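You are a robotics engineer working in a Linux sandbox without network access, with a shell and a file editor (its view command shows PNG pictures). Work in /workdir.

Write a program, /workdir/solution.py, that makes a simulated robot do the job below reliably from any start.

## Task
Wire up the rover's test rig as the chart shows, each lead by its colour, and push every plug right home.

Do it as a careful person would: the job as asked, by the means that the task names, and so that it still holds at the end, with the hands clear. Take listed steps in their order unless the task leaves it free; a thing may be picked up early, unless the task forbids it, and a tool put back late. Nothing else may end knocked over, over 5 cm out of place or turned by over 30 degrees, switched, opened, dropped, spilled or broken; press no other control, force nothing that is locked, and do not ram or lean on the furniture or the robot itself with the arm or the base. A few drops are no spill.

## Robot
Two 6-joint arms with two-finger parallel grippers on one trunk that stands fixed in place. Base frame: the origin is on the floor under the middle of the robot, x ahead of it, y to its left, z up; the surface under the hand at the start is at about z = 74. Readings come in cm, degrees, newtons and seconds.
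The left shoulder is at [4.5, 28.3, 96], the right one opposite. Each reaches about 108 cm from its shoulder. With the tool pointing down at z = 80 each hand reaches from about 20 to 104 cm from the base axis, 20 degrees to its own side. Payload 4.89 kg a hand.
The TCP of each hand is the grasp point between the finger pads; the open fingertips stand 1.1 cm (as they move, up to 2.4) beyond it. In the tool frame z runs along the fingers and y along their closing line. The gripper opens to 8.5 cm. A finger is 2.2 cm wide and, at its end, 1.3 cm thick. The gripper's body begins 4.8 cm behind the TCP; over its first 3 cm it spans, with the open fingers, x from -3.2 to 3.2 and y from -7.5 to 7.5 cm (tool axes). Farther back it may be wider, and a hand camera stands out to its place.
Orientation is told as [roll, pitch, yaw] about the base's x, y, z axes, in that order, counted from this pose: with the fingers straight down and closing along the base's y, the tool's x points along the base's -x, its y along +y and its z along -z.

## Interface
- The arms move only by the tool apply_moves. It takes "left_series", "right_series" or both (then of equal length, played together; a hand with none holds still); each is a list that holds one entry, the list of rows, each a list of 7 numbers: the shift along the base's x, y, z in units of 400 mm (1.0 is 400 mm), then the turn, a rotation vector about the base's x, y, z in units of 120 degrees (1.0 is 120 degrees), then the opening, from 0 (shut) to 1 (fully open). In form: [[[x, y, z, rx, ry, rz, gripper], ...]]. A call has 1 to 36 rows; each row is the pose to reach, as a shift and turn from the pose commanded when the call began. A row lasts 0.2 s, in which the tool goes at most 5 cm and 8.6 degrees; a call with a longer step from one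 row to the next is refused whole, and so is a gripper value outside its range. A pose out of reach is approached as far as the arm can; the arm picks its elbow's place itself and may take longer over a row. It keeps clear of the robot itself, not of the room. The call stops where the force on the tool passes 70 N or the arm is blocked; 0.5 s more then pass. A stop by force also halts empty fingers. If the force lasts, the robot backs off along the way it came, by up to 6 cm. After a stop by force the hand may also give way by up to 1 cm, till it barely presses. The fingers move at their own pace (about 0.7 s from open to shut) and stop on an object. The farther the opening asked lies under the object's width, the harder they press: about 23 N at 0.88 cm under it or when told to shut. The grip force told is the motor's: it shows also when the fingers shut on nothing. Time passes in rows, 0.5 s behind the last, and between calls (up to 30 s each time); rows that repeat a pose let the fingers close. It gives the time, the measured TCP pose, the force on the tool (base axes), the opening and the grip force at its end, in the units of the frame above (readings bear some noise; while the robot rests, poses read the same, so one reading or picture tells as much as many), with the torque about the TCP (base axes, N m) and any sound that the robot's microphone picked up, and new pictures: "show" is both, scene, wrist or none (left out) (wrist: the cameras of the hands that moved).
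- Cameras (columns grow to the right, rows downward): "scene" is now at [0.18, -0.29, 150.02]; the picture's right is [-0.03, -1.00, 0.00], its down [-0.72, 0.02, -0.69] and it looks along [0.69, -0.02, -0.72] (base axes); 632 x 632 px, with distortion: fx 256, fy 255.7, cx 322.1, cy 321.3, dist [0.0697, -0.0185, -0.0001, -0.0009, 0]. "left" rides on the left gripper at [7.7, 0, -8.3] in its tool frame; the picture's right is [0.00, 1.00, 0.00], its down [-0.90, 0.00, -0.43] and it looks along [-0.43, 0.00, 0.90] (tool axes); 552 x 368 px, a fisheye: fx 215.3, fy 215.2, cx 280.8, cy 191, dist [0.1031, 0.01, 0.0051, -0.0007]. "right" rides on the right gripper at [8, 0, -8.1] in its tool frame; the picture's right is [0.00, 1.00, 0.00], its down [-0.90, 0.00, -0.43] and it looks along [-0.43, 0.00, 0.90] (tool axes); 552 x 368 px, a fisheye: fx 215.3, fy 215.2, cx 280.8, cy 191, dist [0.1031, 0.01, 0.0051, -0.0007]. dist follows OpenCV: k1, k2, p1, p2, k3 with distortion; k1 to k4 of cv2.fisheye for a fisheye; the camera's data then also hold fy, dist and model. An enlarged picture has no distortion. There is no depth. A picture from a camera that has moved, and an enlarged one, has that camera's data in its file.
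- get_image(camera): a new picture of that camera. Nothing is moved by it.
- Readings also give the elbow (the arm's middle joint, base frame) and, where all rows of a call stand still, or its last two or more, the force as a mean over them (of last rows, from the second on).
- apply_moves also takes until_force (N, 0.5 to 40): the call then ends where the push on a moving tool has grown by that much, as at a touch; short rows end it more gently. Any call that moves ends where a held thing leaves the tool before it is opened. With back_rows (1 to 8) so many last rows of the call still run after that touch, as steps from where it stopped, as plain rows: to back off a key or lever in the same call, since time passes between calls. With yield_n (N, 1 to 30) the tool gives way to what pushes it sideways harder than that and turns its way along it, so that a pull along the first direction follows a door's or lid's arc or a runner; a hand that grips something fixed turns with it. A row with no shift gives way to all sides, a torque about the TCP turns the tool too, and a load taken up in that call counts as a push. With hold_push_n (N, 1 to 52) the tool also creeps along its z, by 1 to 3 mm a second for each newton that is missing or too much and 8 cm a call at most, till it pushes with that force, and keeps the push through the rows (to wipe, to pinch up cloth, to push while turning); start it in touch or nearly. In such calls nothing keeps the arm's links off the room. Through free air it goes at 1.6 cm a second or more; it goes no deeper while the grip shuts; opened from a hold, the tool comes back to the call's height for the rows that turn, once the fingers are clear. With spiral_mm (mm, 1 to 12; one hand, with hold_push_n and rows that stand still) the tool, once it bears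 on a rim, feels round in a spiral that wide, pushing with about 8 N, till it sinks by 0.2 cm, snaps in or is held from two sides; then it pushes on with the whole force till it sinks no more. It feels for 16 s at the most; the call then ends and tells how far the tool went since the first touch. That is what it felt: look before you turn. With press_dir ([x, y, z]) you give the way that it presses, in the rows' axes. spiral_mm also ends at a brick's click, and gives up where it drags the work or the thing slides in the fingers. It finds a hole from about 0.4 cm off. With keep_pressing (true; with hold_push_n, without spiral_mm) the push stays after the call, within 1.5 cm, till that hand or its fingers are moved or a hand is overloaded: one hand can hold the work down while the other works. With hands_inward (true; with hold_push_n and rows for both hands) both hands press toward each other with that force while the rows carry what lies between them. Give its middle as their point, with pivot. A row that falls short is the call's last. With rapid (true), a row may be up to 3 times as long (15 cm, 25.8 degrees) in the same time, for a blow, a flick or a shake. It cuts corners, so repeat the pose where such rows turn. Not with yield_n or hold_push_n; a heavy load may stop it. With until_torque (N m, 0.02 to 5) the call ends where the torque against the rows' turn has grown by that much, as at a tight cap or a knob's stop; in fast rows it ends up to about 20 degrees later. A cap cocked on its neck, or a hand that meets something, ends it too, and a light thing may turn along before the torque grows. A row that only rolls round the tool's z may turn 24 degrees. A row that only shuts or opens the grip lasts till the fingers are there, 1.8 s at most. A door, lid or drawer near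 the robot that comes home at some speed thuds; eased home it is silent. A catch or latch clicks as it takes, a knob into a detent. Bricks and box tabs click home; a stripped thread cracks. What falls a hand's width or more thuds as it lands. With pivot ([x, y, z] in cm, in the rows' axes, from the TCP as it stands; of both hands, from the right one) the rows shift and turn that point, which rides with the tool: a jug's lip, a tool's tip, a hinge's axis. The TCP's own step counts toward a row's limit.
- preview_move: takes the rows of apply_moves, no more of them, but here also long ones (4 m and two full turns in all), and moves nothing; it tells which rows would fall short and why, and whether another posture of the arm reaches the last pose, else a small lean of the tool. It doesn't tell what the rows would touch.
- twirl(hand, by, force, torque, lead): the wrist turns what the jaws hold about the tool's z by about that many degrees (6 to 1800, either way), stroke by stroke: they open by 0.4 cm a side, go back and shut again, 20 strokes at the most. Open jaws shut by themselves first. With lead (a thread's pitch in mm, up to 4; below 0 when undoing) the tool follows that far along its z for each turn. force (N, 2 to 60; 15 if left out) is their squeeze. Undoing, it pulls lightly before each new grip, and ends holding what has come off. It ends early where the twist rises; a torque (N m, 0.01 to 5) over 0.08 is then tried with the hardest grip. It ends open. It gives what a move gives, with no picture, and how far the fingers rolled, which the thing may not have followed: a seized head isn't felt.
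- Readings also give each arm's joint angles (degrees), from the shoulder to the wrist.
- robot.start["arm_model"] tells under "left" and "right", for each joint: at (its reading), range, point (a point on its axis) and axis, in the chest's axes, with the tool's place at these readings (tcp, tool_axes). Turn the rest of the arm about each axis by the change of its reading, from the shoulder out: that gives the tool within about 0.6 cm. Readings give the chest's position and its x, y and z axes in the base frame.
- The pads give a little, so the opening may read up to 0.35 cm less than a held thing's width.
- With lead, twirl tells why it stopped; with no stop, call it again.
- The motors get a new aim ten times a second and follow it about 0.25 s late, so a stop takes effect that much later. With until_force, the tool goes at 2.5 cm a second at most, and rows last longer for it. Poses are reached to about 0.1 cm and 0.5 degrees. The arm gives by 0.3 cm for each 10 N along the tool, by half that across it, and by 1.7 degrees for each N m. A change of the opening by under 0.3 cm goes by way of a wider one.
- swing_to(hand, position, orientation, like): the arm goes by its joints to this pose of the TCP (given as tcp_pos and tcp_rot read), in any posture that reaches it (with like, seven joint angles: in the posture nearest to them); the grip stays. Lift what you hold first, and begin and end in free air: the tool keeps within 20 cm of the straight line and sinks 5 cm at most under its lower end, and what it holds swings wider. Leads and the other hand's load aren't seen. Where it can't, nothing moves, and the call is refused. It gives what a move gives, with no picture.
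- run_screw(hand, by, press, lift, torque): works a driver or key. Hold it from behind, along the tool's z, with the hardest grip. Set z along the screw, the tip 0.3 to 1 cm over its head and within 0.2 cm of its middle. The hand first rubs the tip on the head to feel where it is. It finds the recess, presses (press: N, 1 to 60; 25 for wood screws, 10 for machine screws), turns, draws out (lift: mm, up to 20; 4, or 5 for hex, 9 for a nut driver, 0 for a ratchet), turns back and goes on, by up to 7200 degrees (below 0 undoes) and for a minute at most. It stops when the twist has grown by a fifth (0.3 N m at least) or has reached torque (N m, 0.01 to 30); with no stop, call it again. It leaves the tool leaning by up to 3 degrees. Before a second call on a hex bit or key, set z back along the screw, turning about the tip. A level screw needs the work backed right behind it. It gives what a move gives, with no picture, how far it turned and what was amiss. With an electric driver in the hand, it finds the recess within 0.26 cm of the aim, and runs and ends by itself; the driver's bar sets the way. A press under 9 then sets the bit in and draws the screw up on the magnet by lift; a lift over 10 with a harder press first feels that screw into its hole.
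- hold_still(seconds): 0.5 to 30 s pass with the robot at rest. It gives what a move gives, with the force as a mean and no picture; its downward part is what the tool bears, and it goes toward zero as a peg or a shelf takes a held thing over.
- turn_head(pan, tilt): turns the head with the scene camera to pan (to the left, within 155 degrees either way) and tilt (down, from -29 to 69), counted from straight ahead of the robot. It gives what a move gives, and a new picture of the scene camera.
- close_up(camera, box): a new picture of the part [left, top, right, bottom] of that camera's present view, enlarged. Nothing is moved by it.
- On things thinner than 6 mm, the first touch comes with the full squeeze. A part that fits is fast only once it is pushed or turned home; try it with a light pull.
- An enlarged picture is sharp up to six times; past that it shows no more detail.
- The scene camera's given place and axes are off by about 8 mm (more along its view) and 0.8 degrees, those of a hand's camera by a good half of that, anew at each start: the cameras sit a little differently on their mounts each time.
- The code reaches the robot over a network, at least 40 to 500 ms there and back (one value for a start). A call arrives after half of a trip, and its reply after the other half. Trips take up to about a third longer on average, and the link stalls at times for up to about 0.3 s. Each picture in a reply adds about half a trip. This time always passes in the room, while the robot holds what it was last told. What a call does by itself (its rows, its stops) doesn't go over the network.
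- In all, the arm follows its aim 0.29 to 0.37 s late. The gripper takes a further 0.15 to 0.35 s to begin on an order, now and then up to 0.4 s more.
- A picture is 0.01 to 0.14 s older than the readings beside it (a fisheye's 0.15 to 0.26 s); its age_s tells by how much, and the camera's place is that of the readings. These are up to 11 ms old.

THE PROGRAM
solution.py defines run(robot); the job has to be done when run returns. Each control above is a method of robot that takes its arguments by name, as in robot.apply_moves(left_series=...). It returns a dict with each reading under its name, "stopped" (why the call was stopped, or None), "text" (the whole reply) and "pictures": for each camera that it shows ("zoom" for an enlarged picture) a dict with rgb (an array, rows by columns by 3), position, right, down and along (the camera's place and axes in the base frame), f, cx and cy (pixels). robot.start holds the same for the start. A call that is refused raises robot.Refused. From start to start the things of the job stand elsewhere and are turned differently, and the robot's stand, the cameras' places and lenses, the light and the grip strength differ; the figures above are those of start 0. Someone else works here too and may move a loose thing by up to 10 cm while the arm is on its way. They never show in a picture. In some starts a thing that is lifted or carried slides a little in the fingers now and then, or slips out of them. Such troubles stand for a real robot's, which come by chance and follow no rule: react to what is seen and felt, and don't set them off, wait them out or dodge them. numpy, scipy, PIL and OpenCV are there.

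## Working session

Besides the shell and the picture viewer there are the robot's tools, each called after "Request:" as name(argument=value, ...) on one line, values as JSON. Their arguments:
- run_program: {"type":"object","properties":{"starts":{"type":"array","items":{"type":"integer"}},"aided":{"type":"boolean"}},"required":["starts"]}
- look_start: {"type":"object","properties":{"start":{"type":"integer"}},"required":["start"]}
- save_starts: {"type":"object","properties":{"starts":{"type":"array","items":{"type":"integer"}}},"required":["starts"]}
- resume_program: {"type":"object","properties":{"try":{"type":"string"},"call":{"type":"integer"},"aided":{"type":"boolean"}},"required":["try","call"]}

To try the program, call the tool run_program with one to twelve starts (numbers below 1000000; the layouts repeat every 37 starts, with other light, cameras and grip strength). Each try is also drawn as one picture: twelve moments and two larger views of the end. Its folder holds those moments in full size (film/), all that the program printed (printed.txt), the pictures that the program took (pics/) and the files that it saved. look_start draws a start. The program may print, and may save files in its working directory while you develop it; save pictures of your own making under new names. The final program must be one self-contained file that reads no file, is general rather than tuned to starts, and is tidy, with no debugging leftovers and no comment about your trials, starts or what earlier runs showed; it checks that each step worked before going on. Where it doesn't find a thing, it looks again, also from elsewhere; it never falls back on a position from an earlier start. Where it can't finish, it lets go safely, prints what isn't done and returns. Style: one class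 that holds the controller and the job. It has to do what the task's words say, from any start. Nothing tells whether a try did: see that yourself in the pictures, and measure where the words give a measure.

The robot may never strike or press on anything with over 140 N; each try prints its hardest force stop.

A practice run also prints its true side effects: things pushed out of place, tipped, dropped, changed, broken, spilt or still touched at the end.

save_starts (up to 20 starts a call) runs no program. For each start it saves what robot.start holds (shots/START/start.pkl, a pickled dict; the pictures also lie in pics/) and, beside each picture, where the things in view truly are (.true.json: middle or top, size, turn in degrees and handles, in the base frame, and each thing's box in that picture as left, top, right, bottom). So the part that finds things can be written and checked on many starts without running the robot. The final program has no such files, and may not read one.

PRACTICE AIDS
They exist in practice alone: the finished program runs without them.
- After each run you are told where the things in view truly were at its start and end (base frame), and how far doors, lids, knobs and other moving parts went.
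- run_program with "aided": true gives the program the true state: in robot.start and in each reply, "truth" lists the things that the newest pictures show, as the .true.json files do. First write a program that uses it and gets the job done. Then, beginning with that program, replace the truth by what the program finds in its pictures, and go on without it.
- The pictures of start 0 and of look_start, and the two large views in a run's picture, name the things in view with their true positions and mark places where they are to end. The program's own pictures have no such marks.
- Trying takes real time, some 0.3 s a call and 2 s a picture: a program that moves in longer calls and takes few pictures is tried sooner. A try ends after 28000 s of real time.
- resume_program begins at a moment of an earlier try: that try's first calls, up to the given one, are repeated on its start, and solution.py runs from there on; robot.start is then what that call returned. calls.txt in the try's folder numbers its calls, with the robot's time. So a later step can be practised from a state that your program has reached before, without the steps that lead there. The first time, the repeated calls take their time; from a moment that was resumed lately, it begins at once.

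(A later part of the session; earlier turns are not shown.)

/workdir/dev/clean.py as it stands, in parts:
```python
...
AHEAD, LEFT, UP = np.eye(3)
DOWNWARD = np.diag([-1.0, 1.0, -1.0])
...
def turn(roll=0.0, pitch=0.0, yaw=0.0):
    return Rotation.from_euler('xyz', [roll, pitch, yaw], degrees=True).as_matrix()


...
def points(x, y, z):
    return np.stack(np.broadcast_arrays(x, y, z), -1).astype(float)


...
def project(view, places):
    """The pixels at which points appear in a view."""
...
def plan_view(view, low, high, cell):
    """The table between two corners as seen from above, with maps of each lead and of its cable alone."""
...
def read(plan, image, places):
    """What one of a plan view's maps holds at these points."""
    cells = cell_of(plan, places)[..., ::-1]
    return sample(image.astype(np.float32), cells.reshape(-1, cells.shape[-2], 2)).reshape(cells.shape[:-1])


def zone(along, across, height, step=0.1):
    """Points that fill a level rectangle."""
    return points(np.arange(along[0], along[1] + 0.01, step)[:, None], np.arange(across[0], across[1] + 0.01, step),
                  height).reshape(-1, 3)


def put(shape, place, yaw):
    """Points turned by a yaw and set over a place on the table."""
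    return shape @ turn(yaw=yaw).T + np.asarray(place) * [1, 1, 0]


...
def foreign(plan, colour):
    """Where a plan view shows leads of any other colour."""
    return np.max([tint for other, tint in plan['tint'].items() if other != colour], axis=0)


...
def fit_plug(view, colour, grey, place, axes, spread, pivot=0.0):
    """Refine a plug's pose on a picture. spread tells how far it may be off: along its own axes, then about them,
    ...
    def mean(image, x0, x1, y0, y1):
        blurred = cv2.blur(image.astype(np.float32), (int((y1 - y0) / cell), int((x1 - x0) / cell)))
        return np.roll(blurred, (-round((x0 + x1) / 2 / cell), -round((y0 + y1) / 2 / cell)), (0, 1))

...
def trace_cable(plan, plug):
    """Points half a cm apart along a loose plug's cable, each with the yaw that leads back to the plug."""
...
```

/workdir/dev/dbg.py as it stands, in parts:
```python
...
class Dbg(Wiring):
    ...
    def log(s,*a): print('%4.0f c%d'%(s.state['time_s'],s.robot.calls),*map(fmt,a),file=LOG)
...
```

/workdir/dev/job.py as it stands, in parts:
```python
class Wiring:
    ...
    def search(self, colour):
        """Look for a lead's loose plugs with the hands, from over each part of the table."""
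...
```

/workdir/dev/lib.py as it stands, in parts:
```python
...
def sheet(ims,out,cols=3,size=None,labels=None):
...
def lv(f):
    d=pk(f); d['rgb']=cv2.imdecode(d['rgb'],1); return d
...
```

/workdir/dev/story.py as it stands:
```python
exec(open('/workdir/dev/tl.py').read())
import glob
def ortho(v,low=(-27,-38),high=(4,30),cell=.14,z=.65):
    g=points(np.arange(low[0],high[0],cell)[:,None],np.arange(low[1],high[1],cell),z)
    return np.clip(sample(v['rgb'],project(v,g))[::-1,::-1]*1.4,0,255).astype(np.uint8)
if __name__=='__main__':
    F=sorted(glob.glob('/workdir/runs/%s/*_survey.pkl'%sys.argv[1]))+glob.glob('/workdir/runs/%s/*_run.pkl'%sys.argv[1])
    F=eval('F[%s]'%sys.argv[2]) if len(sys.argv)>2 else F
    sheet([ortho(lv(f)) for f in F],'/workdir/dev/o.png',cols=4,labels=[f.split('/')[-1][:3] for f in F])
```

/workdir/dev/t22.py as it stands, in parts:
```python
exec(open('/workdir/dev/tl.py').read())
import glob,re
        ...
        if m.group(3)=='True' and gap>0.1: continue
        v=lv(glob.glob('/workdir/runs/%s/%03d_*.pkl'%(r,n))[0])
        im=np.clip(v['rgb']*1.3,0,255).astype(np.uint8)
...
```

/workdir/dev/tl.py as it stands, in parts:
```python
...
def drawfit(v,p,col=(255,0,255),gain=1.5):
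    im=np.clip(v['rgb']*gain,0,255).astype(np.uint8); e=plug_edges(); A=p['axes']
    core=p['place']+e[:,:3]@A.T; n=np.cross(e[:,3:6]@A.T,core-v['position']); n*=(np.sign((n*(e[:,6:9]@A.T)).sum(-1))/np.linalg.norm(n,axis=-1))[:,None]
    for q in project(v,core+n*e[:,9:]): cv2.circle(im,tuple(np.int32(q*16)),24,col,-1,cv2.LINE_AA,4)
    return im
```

```bash
cd /workdir; python3 - <<'E'
import glob,re,numpy as np
np.set_printoptions(precision=2,suppress=True,linewidth=200)
rows=[]
for f in sorted(glob.glob('runs/019_start*/log.txt')+glob.glob('runs/020_start*/log.txt')):
    L=open(f).read().split('\n')
    for i,l in enumerate(L):
        if 'PUSH_AGAIN' in l:
            sock=l.split('PUSH_AGAIN ')[1].rsplit(' ',1)[0]
            j=next(k for k in range(i,len(L)) if 'push_again ->' in L[k]); seg=L[i:j]
            g=lambda l:np.array(re.search(r'fit[\d.]+ \[([^\]]*)\]',l).group(1).split(),float)
            try:
                b=g([s for s in seg if 'inspect ->' in s][0])
                p=[s for s in seg if ' pinch ' in s][0]; x0=float(re.search(r'-> True \S+ \[([^\]]*)\]',p).group(1).split()[0])
                m=[s for s in seg if ' mv ' in s and 'until_force:2' in s][0]; x1=float(re.search(r'\(\[([^\]]*)\]',m).group(1).split()[0]); F=float(re.search(r'F \[([^\]]*)\]',m).group(1).split()[0])
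                k=next(k for k in range(j,len(L)) if L[k].endswith('INSPECT '+sock)); a=g(next(s for s in L[k:] if 'inspect ->' in s))
                rows.append((f[5:-8],sock,b,a,x1-x0,F,'snap' in ''.join(seg)))
            except Exception as e: print(f,sock,'ERR',[s[:150] for s in seg if 'pinch' in s or ' mv ' in s])
T=np.array([r[4] for r in rows]); D=np.array([r[3]-r[2] for r in rows])
print(len(rows),'travel pct',np.percentile(T,[0,5,50,90,95,99,100])); print('inspect diff pct',np.percentile(D,[0,5,50,95,99,100],axis=0))
for r in sorted(rows,key=lambda r:-r[4])[:10]: print(r)
print()
for r in sorted(rows,key=lambda r:-(r[3]-r[2])[0])[:10]: print(r)
E
```

```text
runs/019_start1/log.txt RADIO unit ERR [' 783 c403   pinch right [ -1.49 -14.48   2.91] R[0. 0. 0.] 2.42 -> True 1.79 [ -1.62 -14.46   4.76]', ' 785 c404      mv r {until_force:19.08} ([ -1.61 -14.48   4.78] R[-0.   0.1 -0.2]) F [-0.6  0.4  0.1] gap 1.79 stopped in row 8 (right hand): the forc']
240 travel pct [-0.01  0.01  0.03  0.09  0.11  0.28  0.76]
inspect diff pct [[-0.12 -0.04 -0.05  0.   -2.82 -6.09]
 [-0.06 -0.03 -0.01  0.   -1.84 -1.17]
 [ 0.01  0.    0.   -0.   -0.02  0.03]
 [ 0.16  0.03  0.01  0.    1.15  1.32]
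 [ 0.23  0.05  0.02  0.    1.77  2.91]
 [ 0.65  0.06  0.02  0.    1.99  3.26]]
('020_start45', 'RADIO', array([-0.61,  0.03, -0.01, -0.  ,  5.06, -1.77]), array([ 0.04, -0.01, -0.  ,  0.  ,  2.79,  0.1 ]), 0.76, -0.8, False)
('020_start54', 'POWER', array([-0.81, -0.08,  0.03,  0.  , -2.78,  5.35]), array([-0.24, -0.02, -0.02, -0.  , -1.74, -0.62]), 0.56, -0.3, False)
('020_start55', 'POWER', array([-0.28,  0.04, -0.01, -0.  ,  2.6 , -2.29]), array([-0.06,  0.03, -0.  , -0.  ,  3.95, -0.41]), 0.3500000000000001, -1.5, False)
('020_start43', 'GPS unit', array([-0.09,  0.03, -0.  , -0.  ,  3.53, -2.54]), array([ 0.07, -0.  ,  0.  , -0.  ,  3.63,  0.06]), 0.17000000000000015, -1.2, False)
('020_start44', 'CAM', array([-0.15,  0.03, -0.01, -0.  ,  1.75, -0.31]), array([ 0.  ,  0.  , -0.01,  0.  ,  2.55, -0.36]), 0.16000000000000014, -1.0, False)
('019_start10', 'DRIVER unit', array([-0.12,  0.01, -0.  , -0.  , -0.02, -3.31]), array([-0.07, -0.01, -0.  ,  0.  ,  1.12, -0.12]), 0.14000000000000012, -3.0, False)
('020_start46', 'CAM', array([-0.14,  0.05, -0.02,  0.  ,  1.34, -3.72]), array([ 0.1 ,  0.02,  0.  , -0.  , -0.16, -0.46]), 0.14000000000000012, -2.2, False)
('019_start15', 'GPS unit', array([-0.14, -0.02, -0.01, -0.  , -0.87,  6.28]), array([-0.05, -0.  , -0.  , -0.  ,  0.19,  0.19]), 0.1399999999999999, -1.2, False)
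('020_start46', '12 V unit', array([-0.02,  0.03,  0.01,  0.  , -1.12, -3.16]), array([ 0.04,  0.  ,  0.  ,  0.  ,  0.22, -0.71]), 0.1399999999999999, -1.91, False)
('020_start54', 'RADIO', array([-0.11,  0.01, -0.  , -0.  ,  1.51,  4.72]), array([-0.02,  0.01, -0.  ,  0.  ,  1.25,  0.74]), 0.13000000000000012, -0.8, False)

('020_start45', 'RADIO', array([-0.61,  0.03, -0.01, -0.  ,  5.06, -1.77]), array([ 0.04, -0.01, -0.  ,  0.  ,  2.79,  0.1 ]), 0.76, -0.8, False)
('020_start54', 'POWER', array([-0.81, -0.08,  0.03,  0.  , -2.78,  5.35]), array([-0.24, -0.02, -0.02, -0.  , -1.74, -0.62]), 0.56, -0.3, False)
('020_start46', 'CAM', array([-0.14,  0.05, -0.02,  0.  ,  1.34, -3.72]), array([ 0.1 ,  0.02,  0.  , -0.  , -0.16, -0.46]), 0.14000000000000012, -2.2, False)
('020_start55', 'POWER', array([-0.28,  0.04, -0.01, -0.  ,  2.6 , -2.29]), array([-0.06,  0.03, -0.  , -0.  ,  3.95, -0.41]), 0.3500000000000001, -1.5, False)
('020_start54', 'CAM', array([-0.12,  0.01, -0.01, -0.  ,  2.18, -0.71]), array([ 0.08,  0.02,  0.  , -0.  ,  0.06, -0.34]), 0.08000000000000007, -1.3, False)
('020_start46', 'POWER', array([-0.09, -0.03, -0.  , -0.  ,  1.53,  3.5 ]), array([ 0.1 , -0.  ,  0.  , -0.  , -0.4 , -0.11]), 0.1100000000000001, -1.6, False)
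('020_start53', 'POWER', array([-0.12,  0.01, -0.01,  0.  ,  2.35, -2.87]), array([ 0.06,  0.01,  0.  ,  0.  , -0.47, -0.86]), 0.09000000000000008, -0.4, False)
('019_start11', 'CAM', array([-0.06,  0.03, -0.01, -0.  ,  3.22, -1.14]), array([ 0.1 ,  0.01, -0.  , -0.  ,  0.61, -0.34]), 0.020000000000000018, -0.1, False)
('019_start82', 'DRIVER unit', array([-0.11,  0.01, -0.  ,  0.  ,  0.57, -0.3 ]), array([ 0.05, -0.  ,  0.  , -0.  , -0.81,  0.3 ]), 0.08000000000000007, -1.2, False)
('020_start43', 'GPS unit', array([-0.09,  0.03, -0.  , -0.  ,  3.53, -2.54]), array([ 0.07, -0.  ,  0.  , -0.  ,  3.63,  0.06]), 0.17000000000000015, -1.2, False)
```

```bash
cd /workdir/dev; python3 acts.py 020_start44 | cut -c1-200 | tail -22; echo; python3 acts.py 020_start50 | cut -c1-200 | tail -24; python3 story.py 020_start44 9:21; cp o.png o1.png; python3 story.py 020_start50 11:23; python3 -c "
import cv2,numpy as np
a,b=cv2.imread('o1.png'),cv2.imread('o.png'); cv2.imwrite('o.png',np.vstack([a,b]))"
```

```text
9 (RADIO) y[-13.75 -13.88] y21 s0.71 {risk:0.00 room:0.06} hov{red:[0. 4.53] yellow:[0. 0.14] green:[0. 2.48] white:[0. 0.14]} grip [-0.12 -0. 0. ] 31.68 -0.03 way [ 0.5 -1.25 0. ] brush=T pF2.59
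12 (RADIO) y[-13.75 -13.88] y21 s0.71 {risk:0.00 room:0.06} hov{red:[0. 4.45] yellow:[0. 0.12] green:[0. 2.6] white:[0. 0.14]} grip [-0.12 -0. 0. ] 31.72 -0.08 way [ 0.75 -1.25 0. ] brush=T pT1.79 <F8
17 (RADIO unit) y[-8.62 -17.75] y-27 s0.79 {risk:0.00 room:0.85} hov{red:[0.45 5.51]} grip [-0.12 -0. 0. ] -30.01 1.06 way [-0.5 -1.25 0. ] brush=T pT1.81 <F8.40 STOP> HOME
22 (CAM) b[-14.88 8.88] y-12 s0.84 {risk:0.00 room:2.04} hov{white:[0. 4.57]} grip [-0.12 -0. 0. ] -14.83 2.13 way [0. 0. 0.] brush=T pT1.78 <F8.60 STOP> HOME
27 (CAMERA unit) b[-13.5 14.25] y-12 s0.84 {risk:0.00 room:5.48} hov{white:[0. 2.54]} grip [-0.12 -0. 0. ] -12.78 5.46 way [0. 0. 0.] brush=T pT1.78 <F6.40 STOP> HOME
32 (DRIVE) g[-5.12 -8.5 ] y0 s0.65 {risk:1.60 room:-0.27} hov{red:[0. 5.65]} hem grip [-0.9 0. 0. ] 0.77 -0.25 TOW pF1.09 tow=None
35 (DRIVE) g[-4.88 -8.5 ] y3 s0.72 {risk:1.50 room:-0.49} hov{red:[0. 5.5]} hem grip [-0.9 -0. 0. ] 1.58 -0.29 TOW pF1.08 tow=None
38 (DRIVE) g[-4.75 -8.5 ] y3 s0.75 {risk:1.56 room:-0.62} hov{red:[0. 5.57]} hem grip [-0.9 0. 0. ] 1.58 -0.32 TOW pF1.09 tow=None
41 UNPLUG POWER pT1.82 <F30 pop> spot [-13. -17.]
42 (POWER) r[-10.88 -16.38] y-27 s0.79 {risk:0.00 room:1.21} hov{yellow:[0. 4.03] green:[0. 0.95]} grip [-0.12 -0. 0. ] -30.06 1.35 way [ 0. -0.75 0. ] brush=T pF2.59
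45 (POWER) r[-10.12 -16.12] y-27 s0.80 {risk:0.00 room:0.71} hov{yellow:[0. 5.23] green:[0. 3.33]} grip [-0.12 -0. 0. ] -27.40 0.84 way [ 0.25 -0.5 0. ] brush=T pT1.79 HOME
50 UNPLUG POWER pT1.82 <F30 pop> spot [ -9. -19.]
51 (POWER) r[-8.88 -16.88] y-39 s0.76 {risk:0.00 room:0.49} hov{yellow:[0. 3.52] green:[0. 1.14]} grip [-0.12 0. 0. ] -35.25 0.64 way [ 0. -0.25 0. ] brush=T pT1.82 HOME
56 UNPLUG POWER pT1.82 <F30 pop> spot [ -9. -19.]
57 (POWER) r[-8.88 -16.75] y-33 s0.78 {risk:0.00 room:0.38} hov{yellow:[0. 3.64] green:[0. 1.46]} grip [-0.12 0. 0. ] -33.56 0.62 way [ 0. -0.25 0. ] brush=T pT1.80 HOME
62 (DRIVE) g[-4.88 -8.5 ] y0 s0.79 {risk:1.66 room:-0.52} hov{red:[0. 4.28]} hem grip [-0.9 0. 0. ] -1.07 -0.35 TOW pT0.29 tow=None
65 (DRIVER unit) g[-10.88 -10.5 ] y-6 s0.66 {risk:1.22 room:4.33} hov{} grip [-0.12 0. 0. ] -7.83 4.37 pT1.81 HOME
69 (DRIVE) g[-9. -0.5] y57 s0.80 {risk:0.00 room:1.26} hov{yellow:[0. 5.07]} grip [-0.12 0. 0. ] 59.05 1.17 way [0. 0.75 0. ] brush=T pT1.80 HOME
74 (GPS) w[-6.5 4. ] y-12 s0.57 {risk:2.99 room:0.27} hov{blue:[2.93 0. ]} grip [-0.12 -0. 0. ] -11.90 0.28 way [0. 2. 0.] brush=T pT1.78 HOME
79 (GPS unit) w[-4. 9.5] y-27 s0.76 {risk:0.00 room:-0.21} hov{white:[0. 3.09]} hem grip [-0.9 0. 0. ] -34.14 -0.28 TOW pT0.24 tow=None
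83 (GPS unit) w[-7.62 17.88] y27 s0.83 {risk:0.00 room:1.24} hov{blue:[0. 0.86]} grip [-0.12 0. 0. ] 25.28 1.14 way [0. 0. 0.] brush=T pT1.81 <F8.20 STOP> HOME
88 pT1.81 pT1.77 pT1.80 pT1.81 pT1.78 pT1.81 pT1.83 pT1.83 pT1.79 pT1.81

9 (RADIO) y[-5.75 -10.62] y132 s0.63 {risk:1.11 room:0.18} hov{red:[0. 4.03] yellow:[0. 3.12]} grip [-0.12 -0.2 0. ] -14.72 0.13 way [0.5 0.75 0. ] brush=T pT2.39
13 (RADIO) y[-5.88 -10.5 ] y135 s0.59 {risk:1.11 room:0.14} hov{red:[0. 4.72] yellow:[0. 2.82]} grip [-0.12 -0.2 0. ] -9.60 -0.07 way [0.5 0.75 0. ] brush=T pF2.58
17 (RADIO) y[-6.5 -10.25] y-174 s0.53 {risk:1.27 room:-0.31} hov{red:[0. 2.35] yellow:[0. 2.]} hem grip [-0.9 -0. 0. ] -9.23 -0.37 TOW pT0.31 tow=None
20 (CAMERA unit) b[-18.62 13.5 ] y9 s0.88 {risk:0.00 room:2.09} hov{white:[0. 1.11]} grip [-0.12 0. 0. ] 9.58 2.13 way [0. 0.5 0. ] brush=T pT1.80 HOME
25 (CAM) b[-17.62 7.88] y15 s0.89 {risk:0.00 room:4.29} hov{white:[0. 0.91]} grip [-0.12 0. 0. ] 14.90 4.31 way [0. 0.25 0. ] brush=T pT1.81 <F8.20 STOP> HOME
30 (RADIO unit) y[-2.75 -12.38] y-15 s0.80 {risk:1.14 room:0.55} hov{} grip [-0.5 -0. 0. ] -14.82 0.55 pT1.80 <F8.40 STOP> HOME
34 (RADIO) y[-11.62 -7.5 ] y6 s0.83 {risk:0.00 room:0.97} hov{red:[0. 0.72] green:[0. 4.04]} grip [-0.12 -0. 0. ] 5.03 1.17 way [ 0. -0.75 0. ] brush=T pT1.81 <F8.20 STOP> HOME
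39 (GPS unit) w[-8.75 11.88] y-9 s0.78 {risk:1.42 room:1.90} hov{blue:[0. 3.66]} grip [-0.12 0. 0. ] -8.35 1.91 way [0. 0. 0.] brush=T pT1.77 HOME
44 (GPS) w[-9.5 6.12] y-3 s0.74 {risk:0.00 room:3.10} hov{blue:[0. 4.46]} grip [-0.12 0. 0. ] -0.04 3.19 way [0. 0.5 0. ] brush=T pF2.60
47 (GPS) w[-8.5 5.25] y-42 s0.76 {risk:0.00 room:2.10} hov{green:[0. 0.18] blue:[0. 3.94]} grip [-0.12 -0. 0. ] -41.47 2.20 way [0. 1. 0.] brush=T pT1.79 HOME
52 (DRIVER unit) g[-7.88 -6.5 ] y-3 s0.82 {risk:2.97 room:1.73} hov{red:[0. 4.61] white:[0. 0.53]} grip [-0.12 0. 0. ] -3.49 1.95 way [0. 0. 0.] brush=T pT1.79 <hold_push_n:17 spiral_mm:5 STOP> NOSNAP
60 (DRIVE) g[-4.12 1. ] y33 s0.78 {risk:0.76 room:-1.08} hov{yellow:[1.07 1.94] blue:[0. 2.04] white:[0. 0.1]} hem grip [-0.12 -0. 0. ] 30.00 -1.06 TOW tow=None
63 (DRIVE) g[-4.12 1. ] y33 s0.78 {risk:0.76 room:-1.08} hov{yellow:[1.07 1.99] blue:[0. 2.41]} hem grip [-0.12 -0. 0. ] 30.00 -1.08 TOW tow=None
66 (DRIVE) g[-4.12 1. ] y33 s0.78 {risk:0.76 room:-1.08} hov{yellow:[1.11 2.02] blue:[0. 2.61]} hem grip [-0.12 -0. 0. ] 30.00 -1.09 TOW tow=None
69 UNPLUG RADIO pT1.79 <F30 pop> spot [-10. -7.]
70 (RADIO) y[-9.12 -6.75] y3 s0.80 {risk:0.00 room:2.88} hov{red:[0. 1.38]} grip [-0.12 -0. 0. ] 1.08 3.10 way [0. 0. 0.] brush=T pT1.78 HOME
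75 UNPLUG RADIO pT1.78 <F30 pop> spot [-16. 0.] <F3 thud>
76 (RADIO) y[-12.62 0.75] y42 s0.79 {risk:0.00 room:3.02} hov{green:[0. 0.14] blue:[0. 3.06]} grip [-0.12 0. 0. ] 41.00 3.19 way [0. 0. 0.] brush=T pT1.81 <F6.80 STOP> HOME
81 UNPLUG RADIO pT1.80 <F30 pop> spot [-16. 0.]
82 (RADIO) y[-14. 0.38] y36 s0.78 {risk:0.00 room:4.89} hov{blue:[0. 1.69]} grip [-0.12 -0. 0. ] 38.34 4.82 way [0. 0. 0.] brush=T pT1.80 HOME
87 (DRIVE) g[-4.12 0.88] y27 s0.77 {risk:0.65 room:-1.07} hov{yellow:[0.97 2.62] blue:[0. 2.76] white:[0. 0.15]} hem grip [-0.12 -0. 0. ] 30.00 -1.09 TOW pT0.31 tow=None
90 (DRIVE) g[-10. -6.] y0 s0.72 {risk:0.30 room:3.82} hov{yellow:[0. 2.55] white:[0. 0.3]} grip [-0.12 0. 0. ] 2.93 3.86 way [0. 0. 0.] brush=T pT1.83 <F8.30 STOP> HOME
95 (DRIVER unit) g[-7.88 -19.5 ] y-21 s0.82 {risk:0.00 room:2.75} hov{} grip [-0.12 0. 0. ] -20.17 2.75 pT1.78 HOME
99 pT1.81 pT1.82 pT1.83 pT1.81 pT1.81 pT1.82 pT1.83 pT1.82 pT1.80 pT1.78
```

View /workdir/dev/o.png

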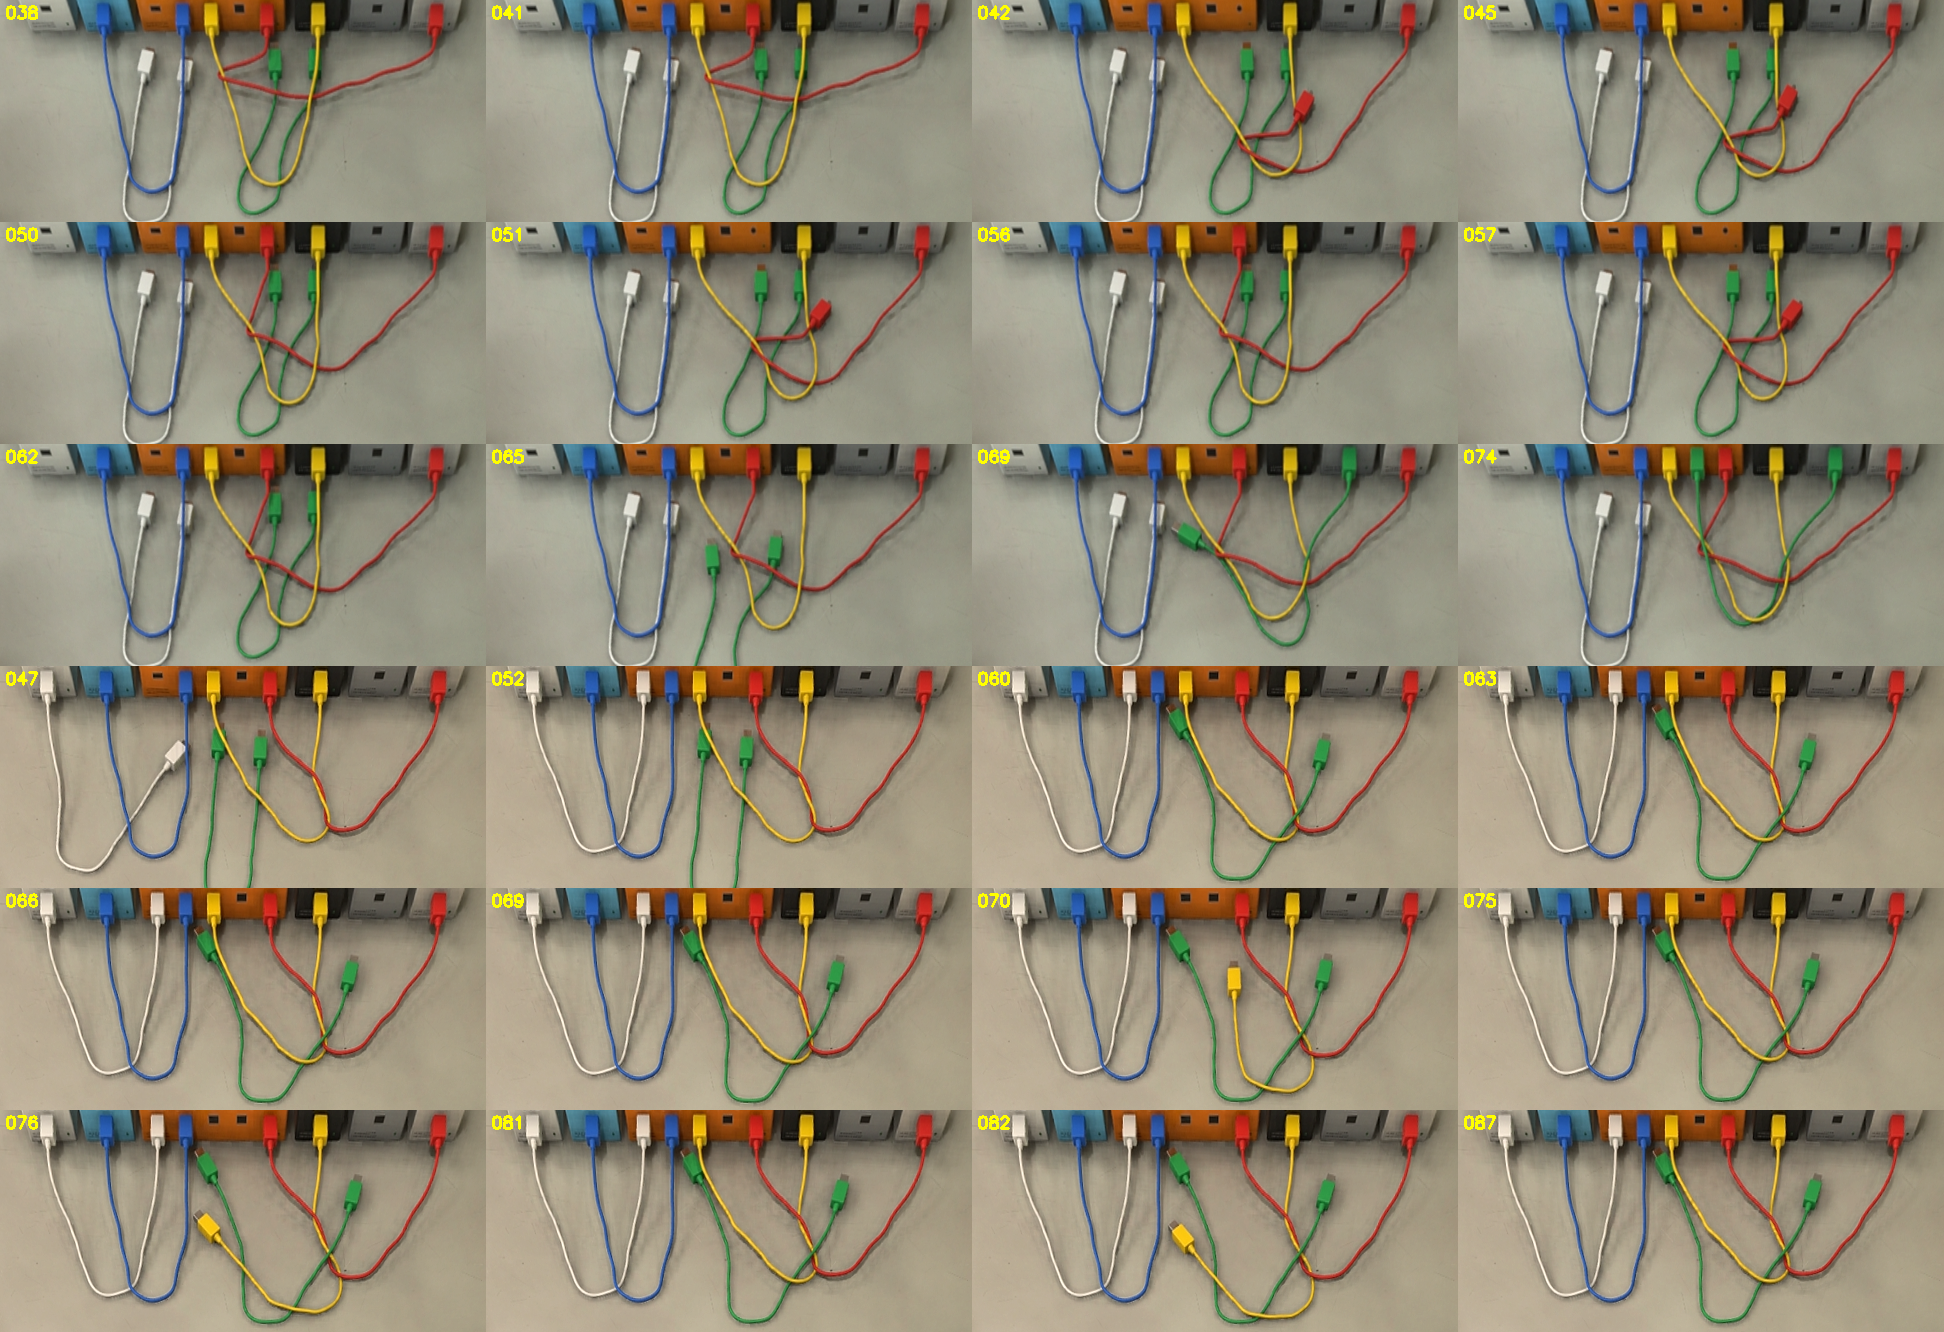

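```bash
cd /workdir/dev; awk '/pic 52 survey/,/pic 60 survey/' ../runs/020_start50/log.txt | cut -c1-230 | grep -v fit_plug; cat > t23.py <<'E'
exec(open('/workdir/dev/tl.py').read())
import glob,re
ims=[];L=[]
for a in sys.argv[1:]:
  r,ns,c=a.split(':')
  for n in ns.split(','):
    v=lv(glob.glob('/workdir/runs/%s/%03d_*.pkl'%(r,int(n)))[0]); h=v['tcp'][v['camera']]
    yaw=Rotation.from_matrix(h[1]@DOWNWARD).as_euler('xyz',degrees=True)[2]
    at=put(points(5,0,0),h[0],yaw)
    t=min([p for p in v['plugs'] if p['colour']==c],key=lambda p:np.linalg.norm((p['place']-at)[:2]))
    plan=plan_view(v,h[0][:2]-20.6,h[0][:2]+20.6,0.0875)
    im=np.clip(v['rgb']*1.3,0,255).astype(np.uint8)
    own, others = plan['tint'][c], foreign(plan, c)
    fingers = zone((-1.2, 1.2), (-1.9, 1.9), 0)
    flanks, between = fingers[abs(fingers[:, 1]) > 0.6], fingers[abs(fingers[:, 1]) < 0.8]
    C=[]
    for k,(place,yaw) in enumerate(trace_cable(plan,t)):
        on = lambda image, shape: read(plan, image, put(shape + place[2] * UP, place, yaw)).mean()
        C.append(10 * on(others, between) + 14 * on(others, fingers) + 5 * on(own, flanks)+ 2 * (1 - on(own, zone((-1, 1), (0, 0), 0))))
        cv2.circle(im,tuple(np.int32(project(v,place))),4,(255,0,255),-1)
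    print(r,n,np.array(C).round(1))
    k=460/max(im.shape[:2]); ims.append(cv2.resize(im,None,fx=k,fy=k,interpolation=cv2.INTER_AREA)); L.append(r+' '+n)
sheet(ims,'/workdir/dev/o.png',cols=4,labels=L)
E
python3 t23.py 020_start50:62,65,68,89:green 020_start44:34,37,40,64:green; grep -A5 " TOW " ../runs/020_start44/log.txt | cut -c1-200 | head -24
```

```text
 795 c346    pic 52 survey
 795 c346 survey 8 (g[-7.   -0.62] y-6 s0.70 g[-7.88 -6.5 ] y-3 s0.82) [0.1 0.3]
 795 c346 PLAN (DRIVER unit) g[-7.88 -6.5 ] y-3 s0.82 {risk:2.97 room:1.73}
 800 c348    pic 53 hover
 800 c348   hover right 0 g[-8.09 -6.49] y-3 s0.90 err[ 0.06 -0.01  0.02] tyaw-4 tilt90 {red:[0.   4.61] white:[0.   0.53]}  grip [-0.12  0.    0.  ] -3.49 1.95
 800 c348 BRUSH right 0 DRIVER unit <pic>
 800 c348    way [0. 0. 0.]
 817 c357    pic 54 brush
 822 c360   brush -> True
 825 c362   pinch right [-8.22 -6.47  0.65] R[ 0.   0.  -3.7] 0.48 -> True 1.79 [-8.21 -6.49  2.77]
 825 c363    pic 55 grasp
 825 c363   refit ([-0.12 -0.05  2.12] R[0. 0. 0.]) err[ 0.05 -0.06 -0.08] tyaw-3 tilt89
 842 c368    pic 56 insert
 842 c368   refit ([-0.53  0.02  2.67] R[-0.   4.8 -0. ]) err[ 0.38 -0.05 -0.1 ] tyaw-0 tilt111
 842 c368      find_socket [ 0.   -0.02  0.  ]
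 853 c373      mv r {until_force:16} ([ -3.02 -22.5    5.53] R[ 0.2 -4.6 -0.2]) F [-3.   0.7 -0.2] gap 1.83 stopped in row 12 (right hand): the force on the tool changed by as much as was asked; the commanded pose now 
 861 c379    pic 57 insert
 861 c379   refit ([-0.5   0.01  2.67] R[-0.   4.8 -0. ]) err[ 0.34  0.02 -0.08] tyaw1 tilt116
 861 c379      find_socket [ 0.   -0.01 -0.02]
 886 c383      mv r {hold_push_n:17 spiral_mm:5} ([ -2.46 -22.42   4.47] R[-1.2 -0.6 -0. ]) F [-2.2 -0.1  0.7] gap 1.83 stopped in row 3 (right hand): it sank and bears again, or is held from two sides; the commanded pose is now t
 888 c384      mv r {until_force:17.80} ([ -2.43 -22.4    4.49] R[-1.5 -0.1 -0.2]) F [-2.8  0.7  1.6] gap 1.83 stopped in row 8 (right hand): the force on the tool changed by as much as was asked; the commanded pose now l
 894 c387      mv r {until_force:23.60} ([ -2.27 -22.42   4.53] R[-1.5  0.  -0.5]) F [ 0.6 -0.1  0.1] gap 1.79 stopped in row 12 (right hand): the force on the tool changed by as much as was asked; the commanded pose now 
 898 c388      mv r {until_force:32} ([ -2.19 -22.41   4.56] R[-1.  -0.3 -0.3]) F [-2.7 -0.6  2. ] gap 1.79 stopped in row 11 (right hand): the force on the tool changed by as much as was asked; the commanded pose now 
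 899 c389   press_home right -> False 1.79 [ -2.26 -22.43   4.51]
 908 c395    pic 58 insert
 908 c395   refit ([-0.51 -0.    2.67] R[-0.   4.8 -0. ]) err[ 0.32  0.02 -0.16] tyaw-0 tilt116
 908 c395      find_socket [ 0. -0. -0.]
 934 c400      mv r {hold_push_n:17 spiral_mm:5} ([ -2.94 -22.72   6.08] R[ 0.  -4.4  0.1]) F [-7.9  1.6  1.5] gap 1.79 None
 936 c401      mv r {until_force:12.10} ([ -2.97 -22.82   6.01] R[-0.  -4.4 -0. ]) F [-2.1  0.5 -0.2] gap 1.79 stopped in row 6 (right hand): the force on the tool changed by as much as was asked; the commanded pose now l
 939 c402      mv r {until_force:23.90} ([ -2.95 -22.84   5.99] R[-0.2 -3.8 -0.1]) F [-5.7  0.4  1.3] gap 1.79 stopped in row 10 (right hand): the force on the tool changed by as much as was asked; the commanded pose now 
 944 c404      mv r {until_force:31.90} ([ -2.9  -22.79   6.03] R[-0.4 -4.3 -0.2]) F [-3.5  0.4  0.2] gap 1.79 stopped in row 13 (right hand): the force on the tool changed by as much as was asked; the commanded pose now 
 947 c406   press_home right -> False 1.79 [ -2.93 -22.85   6.07]
 955 c412    pic 59 insert
 955 c412   refit ([-0.45  0.01  2.67] R[-0.   4.8 -0. ]) err[ 0.29  0.01 -0.09] tyaw-0 tilt117
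 955 c412      find_socket [ 0.   -0.02 -0.01]
 982 c417      mv r {hold_push_n:17 spiral_mm:5} ([ -2.89 -22.74   5.99] R[ 0.  -4.4 -0.2]) F [-6.2  2.3 -0.3] gap 1.79 None
 984 c418      mv r {until_force:13.80} ([ -2.89 -22.74   6.  ] R[-0.2 -4.1 -0.4]) F [-2.4 -0.5 -0.2] gap 1.79 stopped in row 6 (right hand): the force on the tool changed by as much as was asked; the commanded pose now l
 987 c419      mv r {until_force:23.60} ([ -2.88 -22.72   6.  ] R[-0.3 -3.9 -0.3]) F [-4.6  0.   1.4] gap 1.79 stopped in row 10 (right hand): the force on the tool changed by as much as was asked; the commanded pose now 
 992 c421      mv r {until_force:30.70} ([ -2.85 -22.76   6.04] R[-0.5 -3.9 -0.4]) F [-4.6  0.  -1.1] gap 1.79 stopped in row 12 (right hand): the force on the tool changed by as much as was asked; the commanded pose now 
 993 c422   press_home right -> False 1.79 [ -2.88 -22.78   6.13]
 997 c424   free_spot DRIVER unit 0 right 0 -> [ -9.   -18.     0.65]
 997 c424 LAY_DOWN right [ -9.   -18.     0.65] R[ 0.1  0.1 -0.1]
1005 c426      mv r {until_force:3} ([ -8.99 -18.09   3.94] R[ 0.1  0.3 -0. ]) F [1.3 0.3 1.3] gap 1.79 stopped in row 11 (right hand): the force on the tool changed by as much as was asked; the commanded pose now 
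1014 c428   lay_down -> None
1014 c428   fetch -> False
1017 c430    pic 60 survey
020_start50 62 [6.7 6.6 6.7 6.6 6.4 6.4 6.3 6.2 6.2 6.1 6.2 6.4 6.5 6.7 6.7 6.8 6.7 6.8 6.7 6.4 6.2 6.  5.9 5.9 5.9 5.9 5.9 6.  6.  6.  6.  5.9 5.9 5.9 5.9]
020_start50 65 [6.7 6.5 6.5 6.4 6.4 6.3 6.2 6.2 6.2 6.1 6.2 6.4 6.5 6.6 6.7 6.7 6.8 6.8 6.8 6.4 6.3 6.  6.  5.9 5.9 5.9 6.  6.1 6.1 6.  6.  6.  5.9 5.9 5.9]
020_start50 68 [6.8 6.6 6.6 6.4 6.3 6.3 6.3 6.2 6.2 6.2 6.2 6.4 6.5 6.7 6.8 6.8 6.7 6.8 6.7 6.4 6.2 6.  5.9 6.  5.9 6.  6.  6.  6.1 6.1 6.  6.  5.9 5.9 5.9]
020_start50 89 [6.1 5.2 4.5 4.2 4.3 4.4 4.4 4.2 3.8 3.2 2.6 2.1 1.8 1.5 1.5 1.5 1.3 0.9 0.6 0.2 0.  0.  0.  0.  0.  0.  0.  0.  0.  0.  0.  0.  0.  0.  0.1]
020_start44 34 [5.2 5.  5.  4.9 0.9 0.  0.  0.  0.1 0.4 0.7 0.9 1.  1.  0.8 0.5 0.4 0.4 0.5 0.8 1.2 1.7 2.8 4.3 5.2 5.2 4.4 3.1 1.6 0.6 0.4 0.3 0.3 0.4 0.6]
020_start44 37 [0.3 2.4 5.  5.1 5.1 5.  1.2 0.  0.1 0.3 0.6 0.9 1.2 1.3 1.2 0.9 0.7 0.6 0.7 1.  1.4 2.1 3.4 4.8 5.1 4.7 3.9 2.2 1.1 0.6 0.3 0.3 0.4 0.3 0.6]
020_start44 40 [0.2 0.1 2.6 4.9 4.9 4.9 4.9 0.9 0.1 0.2 0.4 0.7 1.1 1.2 1.1 1.  0.8 0.7 0.8 1.2 1.6 2.4 4.  5.  5.1 4.7 3.4 1.8 0.8 0.4 0.2 0.3 0.3 0.3 0.7]
020_start44 64 [0.2 0.  0.  0.1 0.1 0.1 0.1 0.1 0.1 4.4 5.4 6.4 7.9 9.1 5.4 5.1 4.1 2.6 1.5 0.9 0.5 0.2 0.2 0.1 0.  0.  0.  0.  0.  0.  0.1 0.2 0.3 0.3 0.7]
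 418 c221 TOW left 0 DRIVE
 421 c223    pic 34 tow
 431 c228      mv l {until_force:4} ([-10.1   -8.45   3.12] R[-0.1  0.  -8.4]) F [-0.3  0.3  1.6] gap 1.11 stopped in row 7 (left hand): the force on the tool changed by as much as was asked; the comm
 439 c230   pinch left [-10.13  -8.45   0.4 ] R[ 0.   0.  -8.2] 0.06 -> False 1.09 [-10.17  -8.4   17.94]
 439 c230   tow -> None
 439 c230   fetch -> False
--
 447 c234 TOW left 0 DRIVE
 450 c236    pic 37 tow
 460 c241      mv l {until_force:4} ([-10.99  -8.3    3.08] R[  0.   -0.1 -16.3]) F [-0.8  0.3  2.4] gap 1.08 stopped in row 7 (left hand): the force on the tool changed by as much as was asked; the c
 468 c243   pinch left [-11.05  -8.26   0.3 ] R[  0.    0.  -16.4] 0.06 -> False 1.08 [-11.01  -8.31  17.87]
 468 c243   tow -> None
 468 c243   fetch -> False
--
 476 c247 TOW left 0 DRIVE
 478 c249    pic 40 tow
 489 c254      mv l {until_force:4} ([-11.48  -8.21   3.06] R[ -0.1   0.1 -22.6]) F [-0.8 -0.1  2. ] gap 1.09 stopped in row 7 (left hand): the force on the tool changed by as much as was asked; the c
 497 c256   pinch left [-11.47  -8.12   0.25] R[  0.    0.  -22.4] 0.06 -> False 1.09 [-11.46  -8.19  17.98]
 497 c256   tow -> None
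 497 c256   fetch -> False
--
 826 c411 TOW left 0 DRIVE
 828 c413    pic 64 tow
 840 c417   pinch left [-18.73  -4.5    0.2 ] R[  0.    0.  -28.1] 0.06 -> True 0.29 [-18.65  -4.53   2.52]
```

View /workdir/dev/o.png

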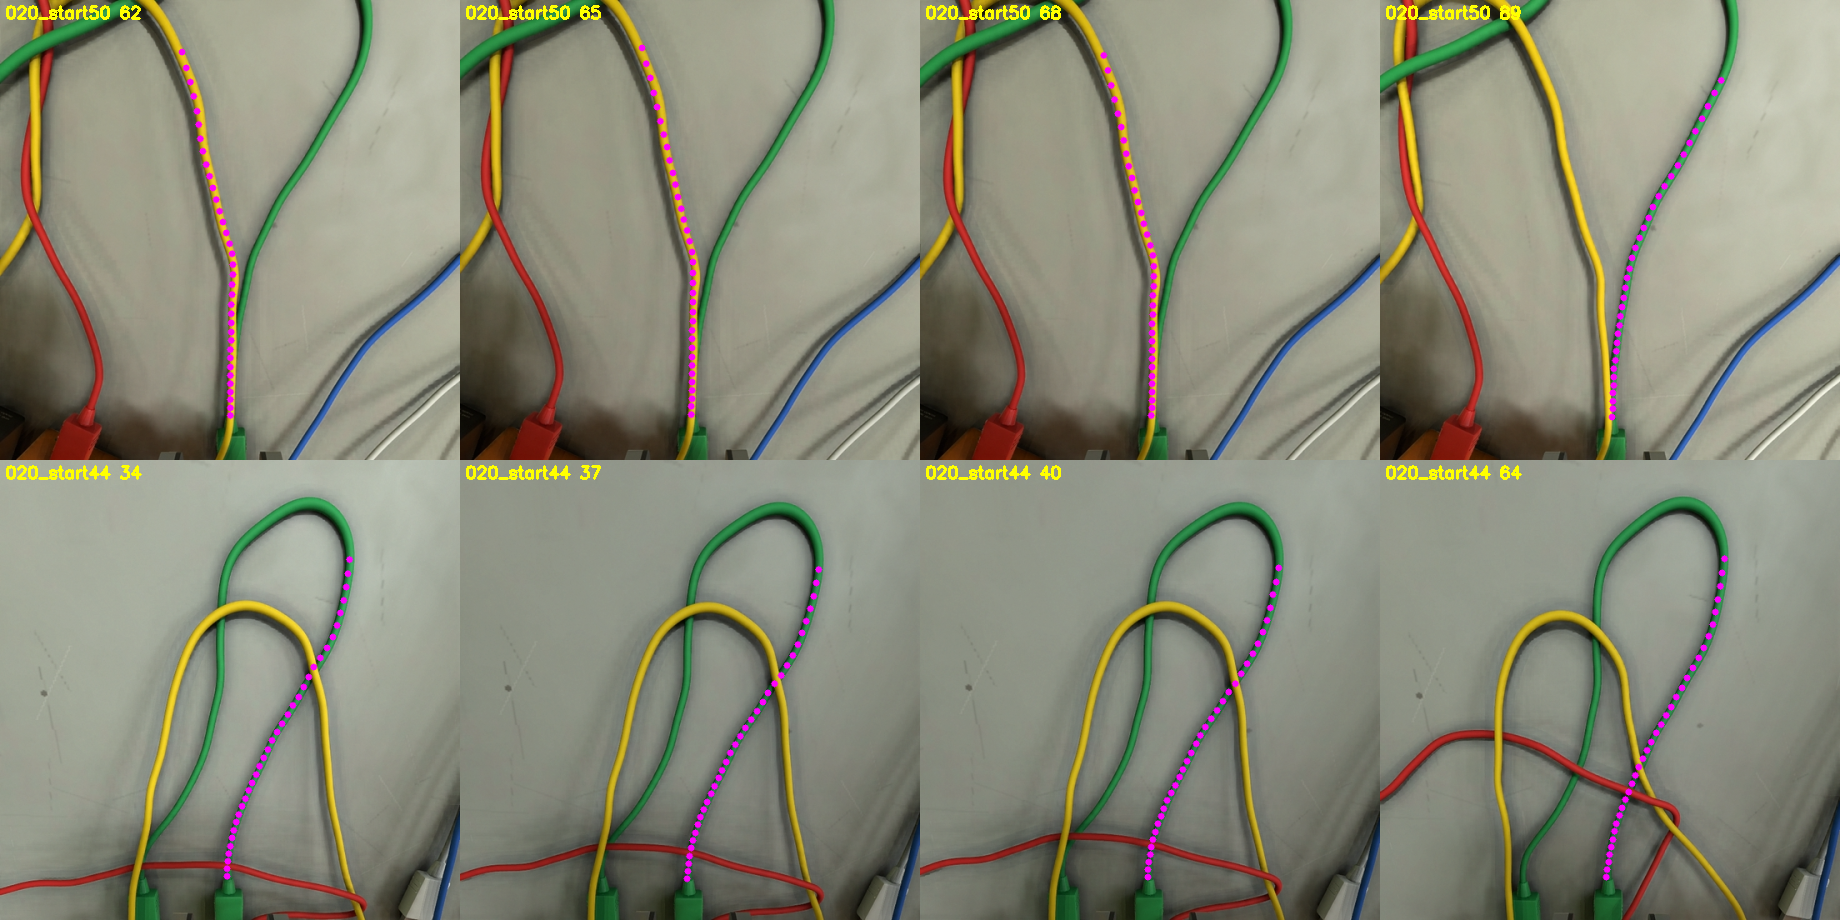

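```bash
cd /workdir/dev; awk '/pic 55 grasp/,/pic 60 survey/' ../runs/020_start50/log.txt | cut -c1-130 | grep "fit"; grep -h "refit (" ../runs/01[789]_start*/log.txt ../runs/020_start*/log.txt | python3 -c "
import sys,re,numpy as np
R=[]
for l in sys.stdin:
    m=re.search(r'R\[([^\]]*)\]\) err\[([^\]]*)\] tyaw(\S+) tilt(\d+)',l)
    if m: R.append((float(m.group(1).split()[1]),int(m.group(4))-90))
R=np.array(R); print(len(R)); print(sorted([tuple(map(float,r)) for r in R if abs(r[1])>7 or abs(r[0])>7],key=lambda r:r[1]))
"; python3 - <<'E'
exec(open('/workdir/dev/tl.py').read())
import glob
ims=[]
for n in (55,56,57):
    v=lv(glob.glob('/workdir/runs/020_start50/%03d_*.pkl'%n)[0]); h=v['tcp']['right']
    t=min([p for p in v['plugs'] if p['colour']=='green'],key=lambda p:np.linalg.norm(p['place']-h[0]))
    p=t['place']; print(t)
    for pitch in (0,-21,21):
        F=fit_plug(v,'green',v['grey']['right'],p,turn(pitch=pitch,yaw=t['yaw']),[.3,.15,.3,0,6,0]); print(pitch,F['fit'],F['change'])
    F=fit_plug(v,'green',v['grey']['right'],p,turn(pitch=-(t['score']-90),yaw=t['yaw']),[.3,.15,.3,0,6,0])
    im=drawfit(v,F); k=600/max(im.shape[:2]); ims.append(cv2.resize(im,None,fx=k,fy=k,interpolation=cv2.INTER_AREA))
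sheet(ims,'/workdir/dev/o.png',cols=3,labels=['55','56','57'])
E
```

```text
 825 c363      fit_plug fit0.85 [ 0.   -0.05 -0.    0.   -0.    0.  ]
 825 c363      fit_plug fit0.88 [-0.06 -0.05  0.11  0.    3.34  0.  ]
 825 c363   refit ([-0.12 -0.05  2.12] R[0. 0. 0.]) err[ 0.05 -0.06 -0.08] tyaw-3 tilt89
 842 c368      fit_plug fit0.44 [-0.15  0.14  0.   -0.   -0.    0.  ]
 842 c368      fit_plug fit0.60 [ 0.41  0.08 -0.55 -0.    4.79 -0.  ]
 842 c368   refit ([-0.53  0.02  2.67] R[-0.   4.8 -0. ]) err[ 0.38 -0.05 -0.1 ] tyaw-0 tilt111
 861 c379      fit_plug fit0.62 [-0.03 -0.02  0.    0.    0.   -0.  ]
 861 c379      fit_plug fit0.62 [-0.02 -0.02 -0.03  0.   -1.24  0.  ]
 861 c379   refit ([-0.5   0.01  2.67] R[-0.   4.8 -0. ]) err[ 0.34  0.02 -0.08] tyaw1 tilt116
 908 c395      fit_plug fit0.63 [ 0.01 -0.01  0.    0.   -0.    0.  ]
 908 c395      fit_plug fit0.64 [ 0.   -0.01  0.01 -0.    1.29 -0.  ]
 908 c395   refit ([-0.51 -0.    2.67] R[-0.   4.8 -0. ]) err[ 0.32  0.02 -0.16] tyaw-0 tilt116
 955 c412      fit_plug fit0.65 [-0.07  0.02 -0.    0.    0.   -0.  ]
 955 c412      fit_plug fit0.68 [ 0.    0.02 -0.1   0.   -2.61  0.  ]
 955 c412   refit ([-0.45  0.01  2.67] R[-0.   4.8 -0. ]) err[ 0.29  0.01 -0.09] tyaw-0 tilt117
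1015
[(11.7, -11.0), (10.0, -11.0), (12.2, -11.0), (8.4, -7.0), (-7.9, -3.0), (-7.9, -3.0), (-7.9, -3.0), (-7.9, -2.0), (10.0, -1.0), (14.0, -1.0), (14.0, 0.0), (14.0, 0.0), (11.7, 0.0), (14.0, 0.0), (14.0, 0.0), (14.0, 0.0), (14.0, 0.0), (14.0, 0.0), (12.2, 0.0), (-7.9, 0.0), (14.0, 0.0), (14.0, 0.0), (14.0, 0.0), (14.0, 0.0), (-7.9, 1.0), (-7.9, 4.0), (-7.9, 6.0), (-3.7, 9.0), (-7.9, 11.0), (1.8, 15.0), (1.8, 17.0), (-16.0, 19.0), (4.8, 21.0), (4.8, 26.0), (4.8, 26.0), (4.8, 27.0)]
{'colour': 'green', 'yaw': np.float64(-3.004882498839794), 'score': 89, 'place': array([-8.15, -6.48,  0.73])}
0 0.8467188477516174 [ 0.02 -0.04 -0.02  0.    1.83 -0.  ]
-21 0.817379355430603 [ 0.08 -0.07 -0.49 -0.    7.93  0.  ]
21 0.8488442897796631 [ -0.03  -0.03   0.04  -0.   -17.41  -0.  ]
{'colour': 'green', 'yaw': np.float64(-0.004882498839794074), 'score': 111, 'place': array([ -4.35, -22.39,   2.43])}
0 0.5979688763618469 [ 0.26 -0.05 -0.05  0.   -0.85  0.  ]
-21 0.6084077954292297 [ 0.19 -0.06 -0.31  0.   -3.45 -0.  ]
21 0.5991529226303101 [  0.37  -0.05   0.07  -0.   -15.04  -0.  ]
{'colour': 'green', 'yaw': np.float64(0.9951175011602059), 'score': 116, 'place': array([ -4.75, -22.59,   2.93])}
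0 0.5801272988319397 [ 0.2   0.06  0.1  -0.    2.64  0.  ]
-21 0.6390540599822998 [  0.3    0.    -0.53  -0.   -11.01  -0.  ]
21 0.5795206427574158 [  0.02   0.07   0.25   0.   -16.09  -0.  ]
```

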